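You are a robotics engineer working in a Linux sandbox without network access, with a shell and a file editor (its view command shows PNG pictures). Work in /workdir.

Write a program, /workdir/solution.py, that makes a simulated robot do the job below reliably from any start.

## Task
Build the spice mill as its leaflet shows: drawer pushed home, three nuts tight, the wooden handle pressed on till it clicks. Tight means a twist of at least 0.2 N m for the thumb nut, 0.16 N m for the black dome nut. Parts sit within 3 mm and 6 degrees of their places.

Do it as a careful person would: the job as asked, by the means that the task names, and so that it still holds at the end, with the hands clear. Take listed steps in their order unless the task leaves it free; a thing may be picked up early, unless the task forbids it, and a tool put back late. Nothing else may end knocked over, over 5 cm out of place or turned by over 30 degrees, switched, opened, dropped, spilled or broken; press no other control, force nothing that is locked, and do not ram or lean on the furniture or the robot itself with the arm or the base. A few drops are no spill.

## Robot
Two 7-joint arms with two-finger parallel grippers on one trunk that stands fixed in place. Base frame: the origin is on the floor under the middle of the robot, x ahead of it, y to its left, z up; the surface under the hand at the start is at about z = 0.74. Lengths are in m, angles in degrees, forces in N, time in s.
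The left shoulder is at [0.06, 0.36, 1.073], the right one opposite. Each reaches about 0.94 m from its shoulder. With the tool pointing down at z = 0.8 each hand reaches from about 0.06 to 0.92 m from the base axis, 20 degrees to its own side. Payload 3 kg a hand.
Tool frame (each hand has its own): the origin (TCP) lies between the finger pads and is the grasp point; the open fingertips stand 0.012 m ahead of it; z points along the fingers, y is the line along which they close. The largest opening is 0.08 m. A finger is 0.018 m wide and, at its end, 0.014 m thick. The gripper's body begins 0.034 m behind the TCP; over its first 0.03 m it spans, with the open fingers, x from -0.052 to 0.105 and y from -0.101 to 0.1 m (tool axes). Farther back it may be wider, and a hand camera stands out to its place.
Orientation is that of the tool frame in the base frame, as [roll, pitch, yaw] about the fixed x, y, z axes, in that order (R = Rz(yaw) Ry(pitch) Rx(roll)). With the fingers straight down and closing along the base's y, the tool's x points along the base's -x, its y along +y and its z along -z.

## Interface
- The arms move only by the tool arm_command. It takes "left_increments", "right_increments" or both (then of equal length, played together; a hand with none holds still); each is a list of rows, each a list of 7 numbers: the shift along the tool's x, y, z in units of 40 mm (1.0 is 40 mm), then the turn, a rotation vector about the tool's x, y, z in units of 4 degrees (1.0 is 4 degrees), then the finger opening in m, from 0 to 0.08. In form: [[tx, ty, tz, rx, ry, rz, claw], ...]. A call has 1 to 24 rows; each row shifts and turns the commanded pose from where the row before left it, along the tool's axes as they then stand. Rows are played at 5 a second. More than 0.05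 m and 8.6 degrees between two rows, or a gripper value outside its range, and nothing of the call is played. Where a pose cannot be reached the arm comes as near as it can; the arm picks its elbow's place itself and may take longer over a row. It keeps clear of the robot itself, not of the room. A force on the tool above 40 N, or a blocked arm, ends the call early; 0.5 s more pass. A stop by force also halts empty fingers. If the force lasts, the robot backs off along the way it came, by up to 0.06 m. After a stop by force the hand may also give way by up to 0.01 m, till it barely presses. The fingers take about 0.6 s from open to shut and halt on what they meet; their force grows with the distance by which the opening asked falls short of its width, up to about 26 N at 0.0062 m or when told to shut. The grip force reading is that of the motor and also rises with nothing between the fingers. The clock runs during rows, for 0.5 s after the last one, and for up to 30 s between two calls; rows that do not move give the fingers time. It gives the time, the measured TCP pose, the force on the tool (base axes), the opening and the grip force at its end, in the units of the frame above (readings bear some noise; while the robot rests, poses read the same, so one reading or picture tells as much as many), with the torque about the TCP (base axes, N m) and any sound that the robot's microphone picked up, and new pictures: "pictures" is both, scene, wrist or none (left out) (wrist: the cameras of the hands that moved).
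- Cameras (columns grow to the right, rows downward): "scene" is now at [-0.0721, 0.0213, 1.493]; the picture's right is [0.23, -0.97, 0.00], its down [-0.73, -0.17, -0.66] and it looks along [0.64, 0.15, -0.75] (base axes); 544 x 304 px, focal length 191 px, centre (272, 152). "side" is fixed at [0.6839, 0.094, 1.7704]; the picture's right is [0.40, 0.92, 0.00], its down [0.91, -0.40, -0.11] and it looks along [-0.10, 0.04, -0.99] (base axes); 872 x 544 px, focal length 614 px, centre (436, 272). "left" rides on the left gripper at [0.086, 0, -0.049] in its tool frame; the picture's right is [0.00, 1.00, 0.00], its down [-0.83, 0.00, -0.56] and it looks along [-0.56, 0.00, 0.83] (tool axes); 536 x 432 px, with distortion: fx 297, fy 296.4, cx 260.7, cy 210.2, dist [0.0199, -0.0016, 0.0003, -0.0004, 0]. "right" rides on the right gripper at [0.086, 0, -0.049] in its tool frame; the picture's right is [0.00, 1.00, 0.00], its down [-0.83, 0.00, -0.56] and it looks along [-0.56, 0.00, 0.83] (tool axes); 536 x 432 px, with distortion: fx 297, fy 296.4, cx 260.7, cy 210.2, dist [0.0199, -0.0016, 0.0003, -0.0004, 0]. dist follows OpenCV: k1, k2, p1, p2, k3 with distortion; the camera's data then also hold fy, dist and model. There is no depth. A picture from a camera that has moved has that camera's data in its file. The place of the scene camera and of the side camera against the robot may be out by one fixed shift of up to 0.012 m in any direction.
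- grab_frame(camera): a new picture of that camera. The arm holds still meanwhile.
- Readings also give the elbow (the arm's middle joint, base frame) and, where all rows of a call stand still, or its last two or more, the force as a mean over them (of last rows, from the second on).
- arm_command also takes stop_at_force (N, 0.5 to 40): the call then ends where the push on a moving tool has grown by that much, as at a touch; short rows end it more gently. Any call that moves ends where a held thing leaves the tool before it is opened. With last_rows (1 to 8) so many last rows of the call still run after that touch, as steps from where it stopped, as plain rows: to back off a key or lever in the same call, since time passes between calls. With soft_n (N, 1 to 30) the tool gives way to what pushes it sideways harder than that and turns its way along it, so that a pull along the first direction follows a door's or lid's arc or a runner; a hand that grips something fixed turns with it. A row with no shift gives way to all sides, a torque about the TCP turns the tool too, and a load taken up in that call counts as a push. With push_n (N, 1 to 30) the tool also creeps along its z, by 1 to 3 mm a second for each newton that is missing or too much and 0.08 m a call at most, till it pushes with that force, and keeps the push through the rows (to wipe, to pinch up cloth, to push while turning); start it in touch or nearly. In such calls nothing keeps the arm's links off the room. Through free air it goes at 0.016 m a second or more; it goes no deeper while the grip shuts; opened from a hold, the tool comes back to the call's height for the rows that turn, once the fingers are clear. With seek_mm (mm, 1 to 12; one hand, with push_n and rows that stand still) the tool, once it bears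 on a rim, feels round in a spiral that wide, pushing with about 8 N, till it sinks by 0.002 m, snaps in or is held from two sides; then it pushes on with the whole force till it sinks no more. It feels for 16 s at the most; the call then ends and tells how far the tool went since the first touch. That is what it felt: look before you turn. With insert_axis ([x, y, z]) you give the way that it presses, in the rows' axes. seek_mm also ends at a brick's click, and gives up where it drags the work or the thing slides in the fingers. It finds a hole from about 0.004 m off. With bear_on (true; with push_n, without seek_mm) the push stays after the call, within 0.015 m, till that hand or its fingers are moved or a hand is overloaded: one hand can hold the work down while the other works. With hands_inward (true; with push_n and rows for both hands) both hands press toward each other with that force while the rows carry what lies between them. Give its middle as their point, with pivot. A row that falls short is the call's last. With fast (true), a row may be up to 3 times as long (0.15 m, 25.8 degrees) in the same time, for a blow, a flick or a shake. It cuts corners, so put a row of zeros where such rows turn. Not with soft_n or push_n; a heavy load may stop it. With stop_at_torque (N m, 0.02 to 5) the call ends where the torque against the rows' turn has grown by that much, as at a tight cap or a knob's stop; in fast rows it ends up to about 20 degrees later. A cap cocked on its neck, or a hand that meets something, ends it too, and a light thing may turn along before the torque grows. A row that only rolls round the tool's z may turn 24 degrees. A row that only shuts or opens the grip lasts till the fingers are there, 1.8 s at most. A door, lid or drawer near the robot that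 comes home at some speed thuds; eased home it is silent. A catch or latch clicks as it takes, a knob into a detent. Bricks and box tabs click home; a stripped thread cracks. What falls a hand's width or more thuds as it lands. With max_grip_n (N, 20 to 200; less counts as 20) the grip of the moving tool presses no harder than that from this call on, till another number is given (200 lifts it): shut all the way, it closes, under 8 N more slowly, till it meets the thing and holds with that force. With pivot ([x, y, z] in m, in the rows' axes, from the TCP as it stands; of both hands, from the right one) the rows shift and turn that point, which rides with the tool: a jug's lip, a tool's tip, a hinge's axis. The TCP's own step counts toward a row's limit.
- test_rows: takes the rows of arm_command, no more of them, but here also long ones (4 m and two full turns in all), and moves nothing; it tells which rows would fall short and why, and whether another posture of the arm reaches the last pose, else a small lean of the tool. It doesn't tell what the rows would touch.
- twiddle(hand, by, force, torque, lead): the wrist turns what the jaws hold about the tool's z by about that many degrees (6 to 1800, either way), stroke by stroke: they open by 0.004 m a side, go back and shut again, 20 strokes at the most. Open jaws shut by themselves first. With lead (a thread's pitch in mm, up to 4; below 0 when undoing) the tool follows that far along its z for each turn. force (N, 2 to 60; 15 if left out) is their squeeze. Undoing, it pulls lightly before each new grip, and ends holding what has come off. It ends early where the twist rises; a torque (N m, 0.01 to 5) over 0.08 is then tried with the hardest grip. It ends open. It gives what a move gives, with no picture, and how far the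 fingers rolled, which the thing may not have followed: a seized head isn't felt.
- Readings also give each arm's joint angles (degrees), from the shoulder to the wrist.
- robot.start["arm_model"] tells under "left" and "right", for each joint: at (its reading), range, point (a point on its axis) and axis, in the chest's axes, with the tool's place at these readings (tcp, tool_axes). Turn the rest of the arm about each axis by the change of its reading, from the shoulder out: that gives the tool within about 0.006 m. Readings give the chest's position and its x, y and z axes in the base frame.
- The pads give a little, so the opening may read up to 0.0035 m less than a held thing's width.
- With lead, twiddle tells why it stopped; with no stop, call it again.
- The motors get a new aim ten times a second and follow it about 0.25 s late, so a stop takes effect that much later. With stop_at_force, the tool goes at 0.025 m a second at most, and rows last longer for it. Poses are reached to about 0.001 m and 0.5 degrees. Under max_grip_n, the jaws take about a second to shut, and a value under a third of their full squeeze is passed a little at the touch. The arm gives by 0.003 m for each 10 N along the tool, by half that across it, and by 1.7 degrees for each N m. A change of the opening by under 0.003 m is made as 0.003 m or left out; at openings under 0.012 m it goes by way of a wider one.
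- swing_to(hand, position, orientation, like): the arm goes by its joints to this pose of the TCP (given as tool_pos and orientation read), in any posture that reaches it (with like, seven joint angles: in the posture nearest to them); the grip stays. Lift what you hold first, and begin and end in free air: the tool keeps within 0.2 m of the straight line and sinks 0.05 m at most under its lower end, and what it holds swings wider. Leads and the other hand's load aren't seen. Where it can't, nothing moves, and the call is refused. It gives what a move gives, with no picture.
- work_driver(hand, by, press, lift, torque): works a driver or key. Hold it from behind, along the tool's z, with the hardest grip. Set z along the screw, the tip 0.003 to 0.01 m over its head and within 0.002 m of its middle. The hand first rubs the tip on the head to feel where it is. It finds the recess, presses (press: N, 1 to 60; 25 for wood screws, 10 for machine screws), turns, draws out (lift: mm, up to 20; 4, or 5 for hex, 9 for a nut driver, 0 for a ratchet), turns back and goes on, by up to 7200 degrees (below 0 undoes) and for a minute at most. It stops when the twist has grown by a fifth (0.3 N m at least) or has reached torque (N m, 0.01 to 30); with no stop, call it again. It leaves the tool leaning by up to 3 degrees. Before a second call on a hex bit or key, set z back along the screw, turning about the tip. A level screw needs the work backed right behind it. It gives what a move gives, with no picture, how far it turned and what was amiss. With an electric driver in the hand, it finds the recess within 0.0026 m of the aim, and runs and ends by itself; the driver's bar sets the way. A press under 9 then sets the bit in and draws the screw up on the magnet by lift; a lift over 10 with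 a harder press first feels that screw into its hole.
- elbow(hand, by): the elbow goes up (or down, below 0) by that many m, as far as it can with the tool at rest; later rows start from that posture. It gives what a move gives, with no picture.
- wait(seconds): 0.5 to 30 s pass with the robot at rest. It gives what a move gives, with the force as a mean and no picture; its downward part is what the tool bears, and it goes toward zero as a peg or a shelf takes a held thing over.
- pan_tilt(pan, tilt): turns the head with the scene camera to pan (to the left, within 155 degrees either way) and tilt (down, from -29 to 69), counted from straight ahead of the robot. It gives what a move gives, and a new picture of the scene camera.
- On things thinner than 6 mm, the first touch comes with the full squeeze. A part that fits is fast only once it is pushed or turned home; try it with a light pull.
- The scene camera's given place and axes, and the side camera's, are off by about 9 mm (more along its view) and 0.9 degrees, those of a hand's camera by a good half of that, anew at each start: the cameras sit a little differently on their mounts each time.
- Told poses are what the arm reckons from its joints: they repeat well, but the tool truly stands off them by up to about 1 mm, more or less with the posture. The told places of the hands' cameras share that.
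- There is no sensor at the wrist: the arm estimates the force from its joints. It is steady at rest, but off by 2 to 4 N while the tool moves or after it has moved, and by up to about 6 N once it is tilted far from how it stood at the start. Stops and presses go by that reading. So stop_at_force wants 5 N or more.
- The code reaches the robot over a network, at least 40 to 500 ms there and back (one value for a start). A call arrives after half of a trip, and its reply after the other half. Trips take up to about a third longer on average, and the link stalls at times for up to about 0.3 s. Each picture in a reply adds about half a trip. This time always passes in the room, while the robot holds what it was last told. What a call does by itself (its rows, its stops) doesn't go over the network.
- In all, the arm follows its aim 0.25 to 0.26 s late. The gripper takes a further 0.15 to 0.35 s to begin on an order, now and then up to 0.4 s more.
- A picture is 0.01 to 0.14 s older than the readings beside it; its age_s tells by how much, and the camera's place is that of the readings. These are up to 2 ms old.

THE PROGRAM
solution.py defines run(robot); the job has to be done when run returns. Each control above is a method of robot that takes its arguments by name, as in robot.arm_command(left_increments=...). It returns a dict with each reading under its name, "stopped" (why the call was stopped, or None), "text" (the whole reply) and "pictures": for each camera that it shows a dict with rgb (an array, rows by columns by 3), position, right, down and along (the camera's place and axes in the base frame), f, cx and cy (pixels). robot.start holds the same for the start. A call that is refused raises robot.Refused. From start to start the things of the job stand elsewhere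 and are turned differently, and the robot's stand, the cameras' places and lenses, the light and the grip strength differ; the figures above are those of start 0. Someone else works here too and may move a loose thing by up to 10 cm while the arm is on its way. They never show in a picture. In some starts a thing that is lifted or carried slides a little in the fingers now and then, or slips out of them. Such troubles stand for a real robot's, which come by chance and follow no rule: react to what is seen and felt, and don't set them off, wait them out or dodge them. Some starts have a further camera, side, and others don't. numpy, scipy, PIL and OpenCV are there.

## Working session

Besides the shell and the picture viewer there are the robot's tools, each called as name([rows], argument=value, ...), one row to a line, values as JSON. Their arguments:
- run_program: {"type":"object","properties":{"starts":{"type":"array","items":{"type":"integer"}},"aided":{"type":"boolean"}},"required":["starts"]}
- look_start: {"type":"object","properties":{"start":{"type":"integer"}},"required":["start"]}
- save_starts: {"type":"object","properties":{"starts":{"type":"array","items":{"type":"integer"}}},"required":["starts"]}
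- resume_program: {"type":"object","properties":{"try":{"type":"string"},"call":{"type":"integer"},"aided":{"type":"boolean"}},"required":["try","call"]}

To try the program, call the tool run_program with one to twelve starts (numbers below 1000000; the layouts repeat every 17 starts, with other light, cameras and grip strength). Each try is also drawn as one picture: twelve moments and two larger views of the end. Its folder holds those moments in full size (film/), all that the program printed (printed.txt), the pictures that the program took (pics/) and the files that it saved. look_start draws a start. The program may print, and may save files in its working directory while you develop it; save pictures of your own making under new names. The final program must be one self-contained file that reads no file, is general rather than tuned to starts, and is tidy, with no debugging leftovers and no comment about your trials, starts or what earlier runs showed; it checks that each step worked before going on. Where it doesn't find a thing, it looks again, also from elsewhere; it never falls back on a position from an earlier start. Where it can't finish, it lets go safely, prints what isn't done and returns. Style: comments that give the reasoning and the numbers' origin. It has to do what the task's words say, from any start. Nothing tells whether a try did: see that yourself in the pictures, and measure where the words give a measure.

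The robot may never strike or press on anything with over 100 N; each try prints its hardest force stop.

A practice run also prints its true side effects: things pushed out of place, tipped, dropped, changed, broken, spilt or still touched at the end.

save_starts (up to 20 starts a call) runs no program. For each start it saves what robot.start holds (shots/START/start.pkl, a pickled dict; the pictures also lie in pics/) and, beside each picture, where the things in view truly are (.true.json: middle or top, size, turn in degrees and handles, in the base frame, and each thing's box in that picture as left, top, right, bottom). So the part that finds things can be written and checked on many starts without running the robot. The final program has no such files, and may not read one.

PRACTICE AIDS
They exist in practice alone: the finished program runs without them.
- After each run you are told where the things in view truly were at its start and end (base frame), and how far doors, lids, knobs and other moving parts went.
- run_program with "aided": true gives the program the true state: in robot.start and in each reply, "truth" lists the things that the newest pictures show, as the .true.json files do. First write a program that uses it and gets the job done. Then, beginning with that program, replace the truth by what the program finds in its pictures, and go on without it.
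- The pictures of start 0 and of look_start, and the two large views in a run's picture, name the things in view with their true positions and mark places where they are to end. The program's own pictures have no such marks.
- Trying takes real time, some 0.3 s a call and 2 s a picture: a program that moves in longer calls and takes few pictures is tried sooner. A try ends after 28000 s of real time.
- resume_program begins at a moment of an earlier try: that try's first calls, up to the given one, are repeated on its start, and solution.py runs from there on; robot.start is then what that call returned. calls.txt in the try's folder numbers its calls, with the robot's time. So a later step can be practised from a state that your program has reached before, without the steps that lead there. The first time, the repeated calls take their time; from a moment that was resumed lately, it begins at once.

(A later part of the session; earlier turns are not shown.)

```bash
cd /workdir
grep -h -A14 "== .* spindle" runs/033_start2/log.txt runs/033_start7/log.txt | grep -v "feel short" | cut -c1-150; grep -B4 -A3 "in hand" runs/033_start2/log.txt | awk '/#3[2-3][0-9]|#44[0-9]|#9[4-9][0-9]/' | grep -v "feel short"| cut -c1-150; echo; grep -h "twiddle\|torque\|inspect nut\|inspect dome" runs/033_start7/log.txt runs/033_start15/log.txt | sed 's/stopped in row/row/; s/(left hand)//; s/(right hand)//' | cut -c1-105
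```

```text
== #202 t=351 spindle
   #205 measure spindlex1 1v edge 0.56 col 0.59 ok err [2.2, -1.5, 0.0] tilt 0/0
  #209 took spindle left lean 0 width 8.0 cost 0.0
   #213 measure casex3 1v edge 0.59 col 0.65 ok err [-0.4, -1.1, -0.0] yaw 0.4 tilt 0/0
   #213 in hand [-0.2, 0.1, -0.1] [-0.1, -1.8, -0.0] ev 0.27 err [2.5, -3.1, -1.1] tilt 2/0
--
== #171 t=333 spindle
   #174 measure spindlex1 1v edge 0.63 col 0.58 ok err [-1.3, -0.6, 0.0] tilt 0/0
  #178 took spindle left lean 0 width 7.9 cost 0.0
   #181 measure casex3 1v edge 0.50 col 0.61 ok err [-0.3, 0.4, -0.0] yaw 0.2 tilt 0/0
   #181 in hand [-0.4, 0.0, -1.0] [-0.1, -1.6, -0.0] ev 0.35 err [-2.2, 0.2, -0.1] tilt 2/0
  #320 set down
   #322 measure spindlex1 1v edge 0.52 col 0.77 ok err [0.5, -0.8, 0.0] tilt 0/0
  #326 took spindle left lean 0 width 8.0 cost 0.2
   #330 measure casex3 1v edge 0.55 col 0.64 ok err [-0.5, -1.0, -0.0] yaw 0.3 tilt 0/0
   #330 in hand [-0.4, 0.0, -0.9] [-0.1, -1.7, 0.0] ev 0.29 err [2.1, -2.1, 0.0] tilt 2/0
  #443 took spindle left lean 0 width 8.0 cost 0.4
   #447 measure casex3 1v edge 0.47 col 0.44 ok err [-0.3, -1.5, -0.0] yaw -0.1 tilt 0/0
   #447 in hand [0.2, 0.1, -0.1] [-0.1, -2.0, 0.0] ev 0.29 err [0.6, -3.8, -0.7] tilt 2/0
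   #942 measure handlex1 1v edge 0.77 col 0.66 ok err [0.1, -0.6, -0.3] tilt 78/78
  #946 took handle left lean 26 width 26.6 cost 0.3
   #949 measure casex12 1v edge 0.50 col 0.39 ok err [-0.2, -0.8, -0.0] yaw 0.5 tilt 0/0
   #949 in hand [1.1, 0.1, -1.0] [0.0, -0.5, -0.0] ev 0.16 err [0.4, -0.7, -0.8] tilt 2/2

   inspect nut [-0.6, 0.3, 4.3]
   inspect nut [-0.2, 0.1, 4.8]
    #280 twiddle left [0.7, 1.4, 0.2] None  490.0
    #281 twiddle left [0.4, -0.2, 0.5] None  369.0
    #282 twiddle left [0.8, 0.3, -0.7] None  355.0
    #285 twiddle left [1.3, 0.0, -0.8] None  583.0
   inspect nut [-0.1, 0.2, 1.5]
   inspect nut [-0.0, -0.0, 1.9]
    #345 twiddle right [0.1, 1.7, -0.3] the twist at the wrist rose to the torque asked for  200.0
    #348 arm_command right [-1.2, 2.2, 0.8] row 7 : the torque grew by the amount asked; the commanded po
   inspect nut [0.2, 0.3, 1.2]
   inspect nut [-0.0, -0.0, 7.6]
   inspect nut [0.7, 0.3, 5.4]
    #376 twiddle right [-1.2, 1.9, 1.0] the twist at the wrist rose to the torque asked for  75.0
    #380 twiddle right [-1.9, 1.8, 0.1] None  342.0
    #381 twiddle right [-2.2, 1.7, 2.3] None  289.0
    #385 twiddle right [-0.9, -0.3, 1.3] None  589.0
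    #388 arm_command right [0.1, 0.3, 2.9] row 4 : the torque grew by the amount asked; the commanded pos
   inspect nut [0.7, 0.1, 1.9]
   inspect dome [-0.6, 0.3, 5.5]
   inspect dome [-0.7, 0.3, 6.2]
    #482 twiddle right [-1.1, 0.2, 0.5] None  841.0
    #483 twiddle right [-1.8, 0.7, -0.3] None  421.0
    #484 twiddle right [1.0, 0.7, 0.8] None  559.0
    #487 twiddle right [0.9, 0.4, 3.1] the twist at the wrist rose to the torque asked for  244.0
    #490 arm_command right [-1.8, -0.3, 3.3] row 6 : the torque grew by the amount asked; the commanded p
   inspect dome [-0.4, 0.4, 1.0]
   inspect nut [-0.4, 0.3, 5.2]
   inspect nut [-0.9, 0.3, 5.2]
    #252 twiddle left [0.3, 0.3, -0.1] None  449.0
    #253 twiddle left [-1.1, 0.9, 0.8] the twist at the wrist rose to the torque asked for  248.0
    #256 arm_command left [-0.1, -0.4, 0.4] row 7 : the torque grew by the amount asked; the commanded po
   inspect nut [-0.3, 0.3, 1.2]
```

```bash
cd /workdir && wc -l src/* && cat src/j_build.py
```

```text
   24 src/a_head.py
   96 src/b_geom.py
  167 src/c_shape.py
  142 src/d_parts.py
  156 src/e_view.py
  144 src/e_wfit.py
  133 src/e_xfind.py
  197 src/f_arm.py
  146 src/g_room.py
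  212 src/h_plan.py
  218 src/i_job.py
  241 src/j_build.py
 1876 total
# ---------------------------------------------------------------------------
# The job.  Each piece of work may be begun anew after a failure: it first
# looks at how far things have got.
# ---------------------------------------------------------------------------

ATTEMPTS = 6


class Builder(Hands):
    near = None    # the arm that has just let go of a part on the mill
    finished = 0   # how many pieces of work on that part are done

    def inspect(self, arm, step):
        """Looks at the mill; returns how far the step's part is from its seat, in mm along the seat's axes."""
        view, part = arm.look(), self.fitted(step.kind.name)
        self.measure_mill([view])
        if not self.measure([part], [view], step.slack, part.pose):
            raise Trouble(f"the {part.name} does not show on the mill")
        return (inv(self.fitted(step.on).pose @ step.seat) @ part.pose)[:3, 3] / MM

    def settle_case(self):
        """Moves the case if the drawer or the hands lack room where it stands."""
        move = self.case_move()
        if not move:
            return
        grasp, way, path = move
        arm = self.go(way)
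        arm.grip(0)
        self.measure_mill([arm.look()])
        tool = self.case @ grasp.pose
        arm.exit = 0, tool @ HOVER
        arm.move(tool @ mm(z=-20))
        if arm.feel(tool) > 2 * MM or abs(arm.grip(0.08) - grasp.width) > 4 * MM:
            raise Trouble("the fingers found no hold in the case")
        # One run of rows that ends as high as it began, since the arm sags under the case.
        stops = [tool, *(T @ grasp.pose for T in path)]
        stopped = arm.rows([tool] + [T for a, b in zip(stops, stops[1:]) for T in steps_to(a, b, 6 * MM)] + stops[-1:] * 2)
        self.mill[0].pose = arm.tool @ inv(grasp.pose) if stopped else path[-1]
        arm.exit = 0, arm.tool @ HOVER
        arm.leave()
        if stopped:
            raise Trouble(f"the case did not get to its place: {stopped}")
        self.measure_mill([arm.look()])

    def push_drawer(self, step):
        drawer = self.fitted("drawer")
        knob = (inv(self.case) @ drawer.pose @ mm(64.5))[0, 3] / MM
        way = self.to_knob(self.relief(drawer), knob)
        arm = self.go(way)
        start, end = (inv(self.case) @ T for T in (way.hover @ inv(HOVER), way.tool))
        if self.inspect(arm, step)[0] < 1:
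            return
        arm.exit = 0, self.case @ start @ HOVER
        arm.move(self.case @ start)
        # The push ends 1.5 mm beyond home, which the arm's give takes up.
        arm.exit = 0, self.case @ end @ HOVER
        drawer.pose = self.case @ shift(max(0, arm.feel(self.case @ end, 3 * MM, 15) - 1.5 * MM)) @ step.seat
        arm.move(shift(*4 * MM * self.case[:3, 0]) @ arm.tool)
        arm.leave()
        if self.inspect(arm, step)[0] > 1.5:
            raise Trouble("the drawer is not home")

    @staticmethod
    def wrench(arm, torque):
        """Turns a nut slowly with the hardest grip; returns whether the twist rose to `torque`."""
        arm.claw = arm.opening
        if arm.signs[6] * (arm.joints[6] - JOINT_RANGE[6].mean()) > 0:   # the last joint needs room ahead
            arm.move(arm.tool @ rz(-70))
        arm.grip(0)
        return "torque" in str(arm.rows(arm.tool @ rz(np.arange(0, 49, 2)), stop_at_torque=torque))

    def screw(self, way, step, torque, alone=True, ease=0):
        """Screws a nut down till the twist rises to `torque`, turns back by `ease` degrees, and checks that it is at its seat."""
        arm, nut, grasp = self.go(way, alone), self.fitted(step.kind.name), KINDS["nut"].grasps[0]
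        held = inv(self.case @ step.seat) @ way.tool
        tool = self.case @ mm(z=max(0, self.inspect(arm, step)[2])) @ step.seat @ held
        arm.exit = grasp.opening, tool @ HOVER
        arm.move(tool @ mm(z=-30))
        if arm.feel(tool, 3 * MM, 8) > 3 * MM:
            raise Trouble(f"the fingers met something on their way to the {nut.name}")
        # The threads take six turns, and a call makes nearly three.  Its quick strokes
        # overshoot, so they are kept light, and the last bit is done slowly.
        tight = False
        for call in range(4):
            if not tight and (arm.call("twiddle", hand=arm.side, by=1080, lead=1, force=20, torque=0.05) or call > 1):
                tight = self.wrench(arm, torque)
        if tight and ease:
            arm.rows(arm.tool @ rz(np.linspace(0, -ease, 6)))
        nut.pose = self.case @ step.seat
        arm.exit = grasp.opening, arm.tool @ HOVER
        arm.leave()
        if self.inspect(arm, step)[2] > 2 or not tight:
            raise Trouble(f"the {nut.name} is not tight on its seat")
        nut.pose = self.case @ step.seat
        return arm

    def tighten_nut(self, step):
        way = self.to_nut(self.relief(self.fitted("nut")), self.case @ step.seat, self.arms)
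        self.screw(way, step, 0.28)   # 0.08 N m more than is asked, since the wrist's reading is that rough

    @property
    def crank_heading(self):
        return yaw_of(inv(self.case) @ self.fitted("crank").pose)

    def see_crank(self, arm):
        view, crank = arm.look(), self.fitted("crank")
        self.measure_mill([view])
        if not self.measure([crank], [view], CRANK_SLACK, crank.pose):
            raise Trouble("the crank does not show on the mill")

    def tighten_dome(self, step):
        """The spindle turns freely, so one hand holds the crank back while the other turns the nut."""
        crank = self.case @ mm(z=133) @ rz(self.crank_heading)
        _, fork, way = self.to_fork(self.relief(self.fitted("crank"), self.fitted("dome")), crank) or (0, None, None)
        holder = self.go(fork)
        holder.exit = fork.opening, fork.tool @ mm(z=-60)
        holder.move(fork.tool @ mm(z=-30))
        if holder.feel(fork.tool, 3 * MM, 8) > 4 * MM:
            raise Trouble("the fingers met the crank's end")
        # Turning back takes the spindle's square to the middle of its play in the crank.
        self.park(self.screw(way, step, 0.24, alone=False, ease=10))
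        holder.leave()

    def aim_crank(self, step):
        """Turns the crank to the drawer's end by its hub and the dome nut together, which loosens nothing."""
        for _ in range(3):
            crank, dome = self.fitted("crank"), self.fitted("dome")
            relief, heading = self.relief(crank, dome), self.crank_heading
            grasps = [mm(z=133) @ fingertips(6, spin=spin) for spin in (0, 90, 180, 270)]
            tools = [[self.case @ rz(angle) @ grasp for angle in np.linspace(heading, 0, 5)] for grasp in grasps]
            way = cheapest(relief.way(arm, [path[0] @ HOVER, *path, path[-1] @ HOVER], 0.038, tool=path[0])
                           for arm in self.arms for path in tools)
            arm = self.go(way)
            grasp = inv(self.case @ rz(heading)) @ way.tool
            self.see_crank(arm)
            heading = self.crank_heading
            if abs(heading) < 2:
                return
            tool = self.case @ rz(heading) @ grasp
            arm.exit = way.opening, tool @ HOVER
            arm.move(tool @ mm(z=-30))
            if arm.feel(tool, 3 * MM, 8) > 2.5 * MM or abs(arm.grip(0) - 0.0245) > 3 * MM:
                raise Trouble("the fingers did not close on the crank's hub")
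            arm.exit = way.opening, self.case @ grasp @ HOVER
            arm.move(self.case @ grasp)
            crank.pose = self.case @ mm(z=133)
            arm.leave()
            self.see_crank(arm)
            if abs(self.crank_heading) < 3:
                return
        raise Trouble("the crank does not stay at the drawer's end")

    def press_handle(self, step):
        """Presses with shut fingertips.  The crank gives by 4 degrees till it lies on the thumb nut, and the
        handle clicks only when it stands along its pin, so the tips go with it and then feel to either side."""
        if any(arm.heard for arm in self.arms):
            return
        handle, crank = self.fitted("handle"), self.fitted("crank")
        relief = self.relief(handle, crank)
        tools = crank.pose @ step.leave @ rz(HEADINGS) @ fingertips(36)
        way = cheapest(relief.way(arm, [tool @ HOVER, tool @ mm(z=10)], 0, tool=tool) for arm in self.arms for tool in tools)
        arm = self.go(way)
        held = inv(crank.pose) @ way.tool
        self.see_crank(arm)
        level = self.case @ mm(z=133) @ rz(self.crank_heading)
        bent = level @ mm(z=5) @ ry(4) @ mm(z=-5) @ held
        arm.exit = 0, level @ held @ HOVER
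        arm.move(level @ held @ mm(z=-8))
        arm.rows([arm.tool, level @ held, *steps_to(level @ held, bent @ mm(z=2), 2 * MM)])
        for force, x, y in (26, 0, 0), (30, 1.5, 0), (30, -1.5, 0), (30, 0, 1.5), (30, 0, -1.5):
            aside = shift(*level[:3, :3] @ [x * MM, y * MM, 0]) @ arm.tool
            if not arm.heard:
                arm.rows([arm.tool, *[aside] * 12, *[arm.tool] * 2], push_n=force)
        arm.line(level @ held @ mm(z=-12), 3 * MM)   # the arm's give comes off this way back
        arm.leave()
        if not arm.heard:
            raise Trouble("the handle has not clicked")

    def check(self, step):
        """Sees that the part went as far as it should.  If not, it counts as loose again."""
        arm = self.near or self.go(self.to_nut(self.relief(), self.case @ mm(z=175), self.arms))
        part, off = self.fitted(step.kind.name), self.inspect(arm, step) - (inv(step.seat) @ step.leave)[:3, 3] / MM
        if off[2] > 3.5:
            self.things.append(self.mill.pop())
            raise Trouble(f"the {part.name} stands {off[2]:.0f} mm too high")
        if part.name in ("crank", "dome"):
            self.see_crank(arm)
        elif part.name != "drawer":   # its seat places it more truly than a picture can
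            part.pose = self.fitted(step.on).pose @ step.leave

    def build(self, step):
        self.near = None
        if len(self.mill) < STEPS.index(step) + 2:
            self.near, self.finished = self.fetch(step), 0
            self.arms[0].heard = self.arms[1].heard = False
            self.insert(self.near, step)
        finish = {"drawer": [self.push_drawer], "nut": [self.tighten_nut], "dome": [self.tighten_dome, self.aim_crank],
                  "handle": [self.press_handle, self.aim_crank]}.get(step.kind.name, [])
        for work in [self.check, *finish][self.finished:]:
            work(step)
            self.finished += 1

    def recover(self):
        """Backs out, sees afresh where everything is, and empties the hands."""
        for arm in self.arms:
            arm.leave()
        self.survey()
        for arm in self.arms:
            if arm.load:
                self.set_down(arm, self.spare_places(arm.load))

    def persist(self, work, *arguments):
        for attempt in range(ATTEMPTS):
            self.failures = attempt
            try:
                if attempt or not self.mill:
                    self.recover()
                work(*arguments)
                return True
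            except Trouble as trouble:
                print(f"Attempt {attempt + 1} failed: {trouble}.")
        return False

    def rest(self):
        for arm in self.arms:
            try:
                arm.leave()
                if arm.load:
                    self.set_down(arm, self.spare_places(arm.load))
                self.park(arm)
            except Trouble as trouble:
                print(f"The {arm.side} arm stays where it is: {trouble}.")


def run(robot):
    builder, left = Builder(robot), list(STEPS)
    if builder.persist(builder.settle_case):
        while left and builder.persist(builder.build, left[0]):
            left.pop(0)
    builder.rest()
    print("Not done: " + ", ".join(step.kind.name for step in left) if left else "The mill is built.")
```

```bash
cd /workdir && cat src/i_job.py
```

```text
# ---------------------------------------------------------------------------
# Looking and handling.
# ---------------------------------------------------------------------------

# The left camera's x and y, how far it looks up from straight down, and where to; the right one mirrors it.
SURVEY = [(0.34, 0.31, 8, 15), (0.44, 0.31, 12, 25), (0.52, 0.31, 26, 80), (0.56, 0.31, 14, 25), (0.65, 0.31, 28, 55),
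          (0.65, 0.28, 34, 5), (0.63, 0.15, 40, 0), (0.63, 0.11, 26, -45), (0.55, 0.11, 18, -90), (0.46, 0.11, 18, -125),
          (0.42, 0.13, 15, -60)]
# Sideways offsets to try when a part meets a rim: holes here take a part from about 1.5 mm off.
NUDGES = [(0, 0)] + [(r * np.cos(a), r * np.sin(a)) for r, n in ((1.5, 6), (3, 10)) for a in np.arange(n) * 2 * np.pi / n]


class Hands(Planner):
    def travel(self, arm, joints, goal):
        body = [PALM_POINTS, finger_points(arm.opening)]
        if arm.load:
            body.append(apply(inv(arm.grasp.pose), arm.load.shape.edges[:, :3]))
        relief, other = self.relief(), self.other_arm(arm)
        relief.rivals[arm] = other.bulk(other.joints)
        start, stops = relief.route(arm, joints, goal, np.vstack(body))
        if apart(start, arm.tool) > MM:
            arm.move(start)
        for k, (posture, tool) in enumerate(stops):
            if not k or tool is not stops[k - 1][1]:
                arm.swing(posture, tool)

    def park(self, arm):
        if apart(arm.tool, arm.park) > 0.01:
            self.travel(arm, arm.park_joints, arm.park)

    def go(self, way, alone=True):
        if not way:
            raise Trouble("no hand has room to get there")
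        if alone:
            self.park(self.other_arm(way.arm))
        self.travel(way.arm, way.joints, way.hover)
        if not way.arm.load:
            way.arm.grip(way.opening)
        return way.arm

    def scan(self):
        """Pictures of the whole table by both hand cameras, from other places after each failure."""
        views, aside = [], 0.02 * np.sin(2.4 * self.failures)
        for arm in self.arms:
            self.park(self.other_arm(arm))
            own, relief = [], self.relief()
            for x, y, lean, heading in SURVEY:
                camera = shift(x + aside, y * arm.outward, 1.11) @ rz(heading * arm.outward + 500 * aside) @ ry(-lean)
                way = relief.way(arm, [camera @ DOWN @ rz(90) @ inv(CAMERA)], 0.08)
                if way:
                    own.append(self.go(way).look())
            if arm.cast is None:
                calibrate(arm, own)
            views += own
        return views

    def measure(self, things, views, doubt, frame=None):
        """Fits things to the views as one; returns whether the first of them is borne out there."""
        before = [thing.pose for thing in things]
        fit(things, views, doubt, self.others(*things), frame)
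        seen = evidence(things[0], views, self.others(things[0]), 0.5) > CONVINCING
        for thing, T in zip(things, before):
            thing.pose = thing.pose if seen else T
        return seen

    def survey(self):
        """Keeps what is still where it was, finds what is not, and maps the rest."""
        views = self.scan()
        finder = Finder(views, (0.2, -0.4), (1, 0.7))
        self.things = [thing for thing in self.things if self.measure([thing], nearest_views(views, thing), thing.kind.doubt)]
        if not (self.mill and self.measure(self.mill, nearest_views(views, self.mill[0]), KINDS["case"].doubt)):
            self.find_mill(finder)
        for kind in KINDS.values():
            for _ in range(kind.count - sum(thing.kind is kind for thing in self.others())):
                self.things += filter(None, [finder.find(kind, self.others())])
        self.check_last(finder)
        self.table, self.scenery = scenery(views, self.others())

    def check_last(self, finder):
        """The part fitted last may have come off again; then it shows better on the table than on the mill."""
        last = self.mill[-1]
        stray = len(self.mill) > 1 and finder.find(last.kind, self.others())
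        if stray:
            on_mill, on_table = (evidence(thing, nearest_views(finder.views, thing), self.others(last)) for thing in (last, stray))
            if on_table > on_mill:
                self.mill.pop()
                self.things.append(stray)

    def find_mill(self, finder):
        case = finder.find(KINDS["case"], self.things)
        if not case:
            raise Trouble("the case is not in sight")
        if len(self.mill) > 1:   # it was moved with the drawer in, and is taken not to have been turned about
            facing = case.pose[:3, 0] @ self.case[:3, 0]
        else:
            facing = openness(case, finder.views)
        if not facing:
            raise Trouble("the case's open end is not in sight")
        case.pose = case.pose @ rz(0 if facing > 0 else 180)
        self.mill = [case] + [Thing(part.kind, case.pose @ inv(self.case) @ part.pose) for part in self.mill[1:]]

    def measure_mill(self, views, *held):
        self.things += held   # what the hand holds hides a piece of the mill
        seen = self.measure(self.mill, views, (2, 2, 0, 0, 0, 1.5))
        self.things = [thing for thing in self.things if thing not in held]
        if not seen:
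            raise Trouble("the mill is not where it was")

    def take(self, part, grasp, way):
        """Looks at the part from close by, grips it and checks the grip by its width."""
        arm, held = self.go(way), inv(part.pose) @ way.tool
        if not self.measure([part], [arm.look()], np.where(np.isin(np.arange(6), (0, 1, 5)), 1.5, 0.3) * part.kind.doubt):
            raise Trouble(f"the {part.name} is not where it was")
        tool = part.pose @ held
        arm.exit = grasp.opening, tool @ HOVER
        arm.move(tool @ mm(z=-40))
        if arm.feel(tool, 3 * MM, 8) > 2.5 * MM and arm.feel(tool, 2 * MM, 10) > 2.5 * MM:
            raise Trouble(f"the fingers met something on their way to the {part.name}")
        if abs(arm.grip(0) - grasp.width + MM) > 2.5 * MM:
            raise Trouble(f"the fingers did not close on the {part.name}")
        self.things.remove(part)
        arm.load, arm.grasp, arm.exit = part, grasp, None
        arm.move(mm(z=20) @ arm.tool, 6 * MM)
        return arm

    @staticmethod
    def let_go(arm):
        """Opens the fingers a little and draws them back along themselves."""
        arm.load, arm.exit = None, (arm.grasp.opening, arm.tool @ HOVER)
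        arm.leave()

    def set_down(self, arm, places):
        """Puts what the hand holds on the table, at the first of the places that it can reach."""
        part, relief = arm.load, self.relief()
        way = next(filter(None, (self.to_goal(relief, arm, [(T, 0) for T in poses], arm.grasp, LIFT) for poses in places)), None)
        self.go(way)
        arm.feel(mm(z=-1) @ way.tool)
        part.pose = way.tool @ inv(arm.grasp.put)
        self.things.append(part)
        self.let_go(arm)
        if not self.measure([part], [arm.look()], (4, 4, 0, 0, 0, part.kind.doubt[5])):
            raise Trouble(f"the {part.name} is not where it was put")

    def set_aside(self, part, helps=lambda: True):
        """Moves a part to a place where that helps, if there is one; returns whether it did."""
        start = part.pose
        for poses in self.spare_places(part) if self.can_take(part) else ():
            goals = []
            for part.pose in poses:
                goals += [(part.pose, 0)] if helps() else []
            part.pose = start
            plan = self.transfer(part, goals, LIFT)
            if plan:
                self.set_down(self.take(part, *plan), [[T for T, _ in goals]])
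                return True
        return False

    def fetch(self, step):
        """Takes a part of the step's kind.  One that no hand can bring straight to the mill
        is first put down where a hand can, and parts that are in the way are set aside."""
        for _ in range(4):
            parts, (goals, back) = self.loose(step.kind.name), self.goals(step)
            for part in parts:
                plan = self.transfer(part, goals, back, step.wiggle)
                if plan:
                    return self.take(part, *plan)
            if not parts:
                # Only the crank is long and light enough to lie on a small part and hide it.
                any(self.set_aside(crank) for crank in self.loose("crank") if crank.middle[2] > TABLE + 14 * MM)
                raise Trouble(f"no {step.kind.name} is in sight")
            near = sorted((thing for thing in self.things if thing.kind.grasps and thing is not part),
                          key=lambda thing: apart(thing.pose, part.pose))[:3]
            if not (self.set_aside(part, lambda: self.transfer(part, goals, back, step.wiggle))
                    or any(self.set_aside(thing, lambda: self.can_take(part)) for thing in near
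                           if not self.can_take(part) and self.can_take(part, thing))):
                break
        raise Trouble(f"no hand can get at the {step.kind.name}")

    def insert(self, arm, step):
        """Brings the held part to the mill, sees where both are, and feels the part in."""
        part, (goals, back) = arm.load, self.goals(step)
        way = self.to_goal(self.relief(), arm, goals, arm.grasp, back, step.wiggle)
        if not way:
            raise Trouble(f"there is no room to fit the {part.name}")
        base = self.fitted(step.on)
        goal = inv(base.pose) @ way.tool @ inv(arm.grasp.pose)
        self.go(way)
        view = arm.look()
        part.pose = arm.tool @ inv(arm.grasp.pose)
        self.measure_mill([view], part)
        # The pads fix the part along their closing line; it can only have slid or turned between them.
        fit([part], [view], (1, 0.3, 1, 0.3, 2, 0.3), self.mill, arm.tool)
        if base.name == "crank":
            fit([base], [view], CRANK_SLACK, [part, *self.others(base)], base.pose)
        held, goal = inv(part.pose) @ arm.tool, base.pose @ goal
        inward = -unit(back)
        arm.exit = arm.grasp.opening, shift(*back - 6 * MM * inward) @ goal @ held
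        side = np.array([np.cross(inward, self.case[:3, 1]), self.case[:3, 1]])
        nudges, wiggles, nudge, wiggle, gap = list(NUDGES), list(step.wiggle), np.zeros(2), 0, norm(back) + 2 * MM
        while True:
            aim = shift(*MM * nudge @ side) @ goal @ rz(wiggle) @ held
            arm.move(shift(*-(gap + 3 * MM) * inward) @ aim, 8 * MM)
            arm.feel(shift(*1.5 * MM * inward) @ aim)
            gap = (aim[:3, 3] - arm.tool[:3, 3]) @ inward
            if gap < 3 * MM:
                break
            arm.move(shift(*-3 * MM * inward) @ arm.tool, 4 * MM)
            if wiggles and gap < norm(back) - 5 * MM:
                wiggle = wiggles.pop(0)
            elif nudges:
                nudge, wiggle = np.array(nudges.pop(0)), 0
            else:
                raise Trouble(f"the {part.name} does not go on")
        if abs(wiggle) > 3:   # the spindle turns with the crank
            arm.rows([mm(z=0.5) @ goal @ rz(angle) @ held for angle in np.linspace(wiggle, 0, 11)])
        part.pose = goal
        self.mill.append(part)
        self.let_go(arm)
```

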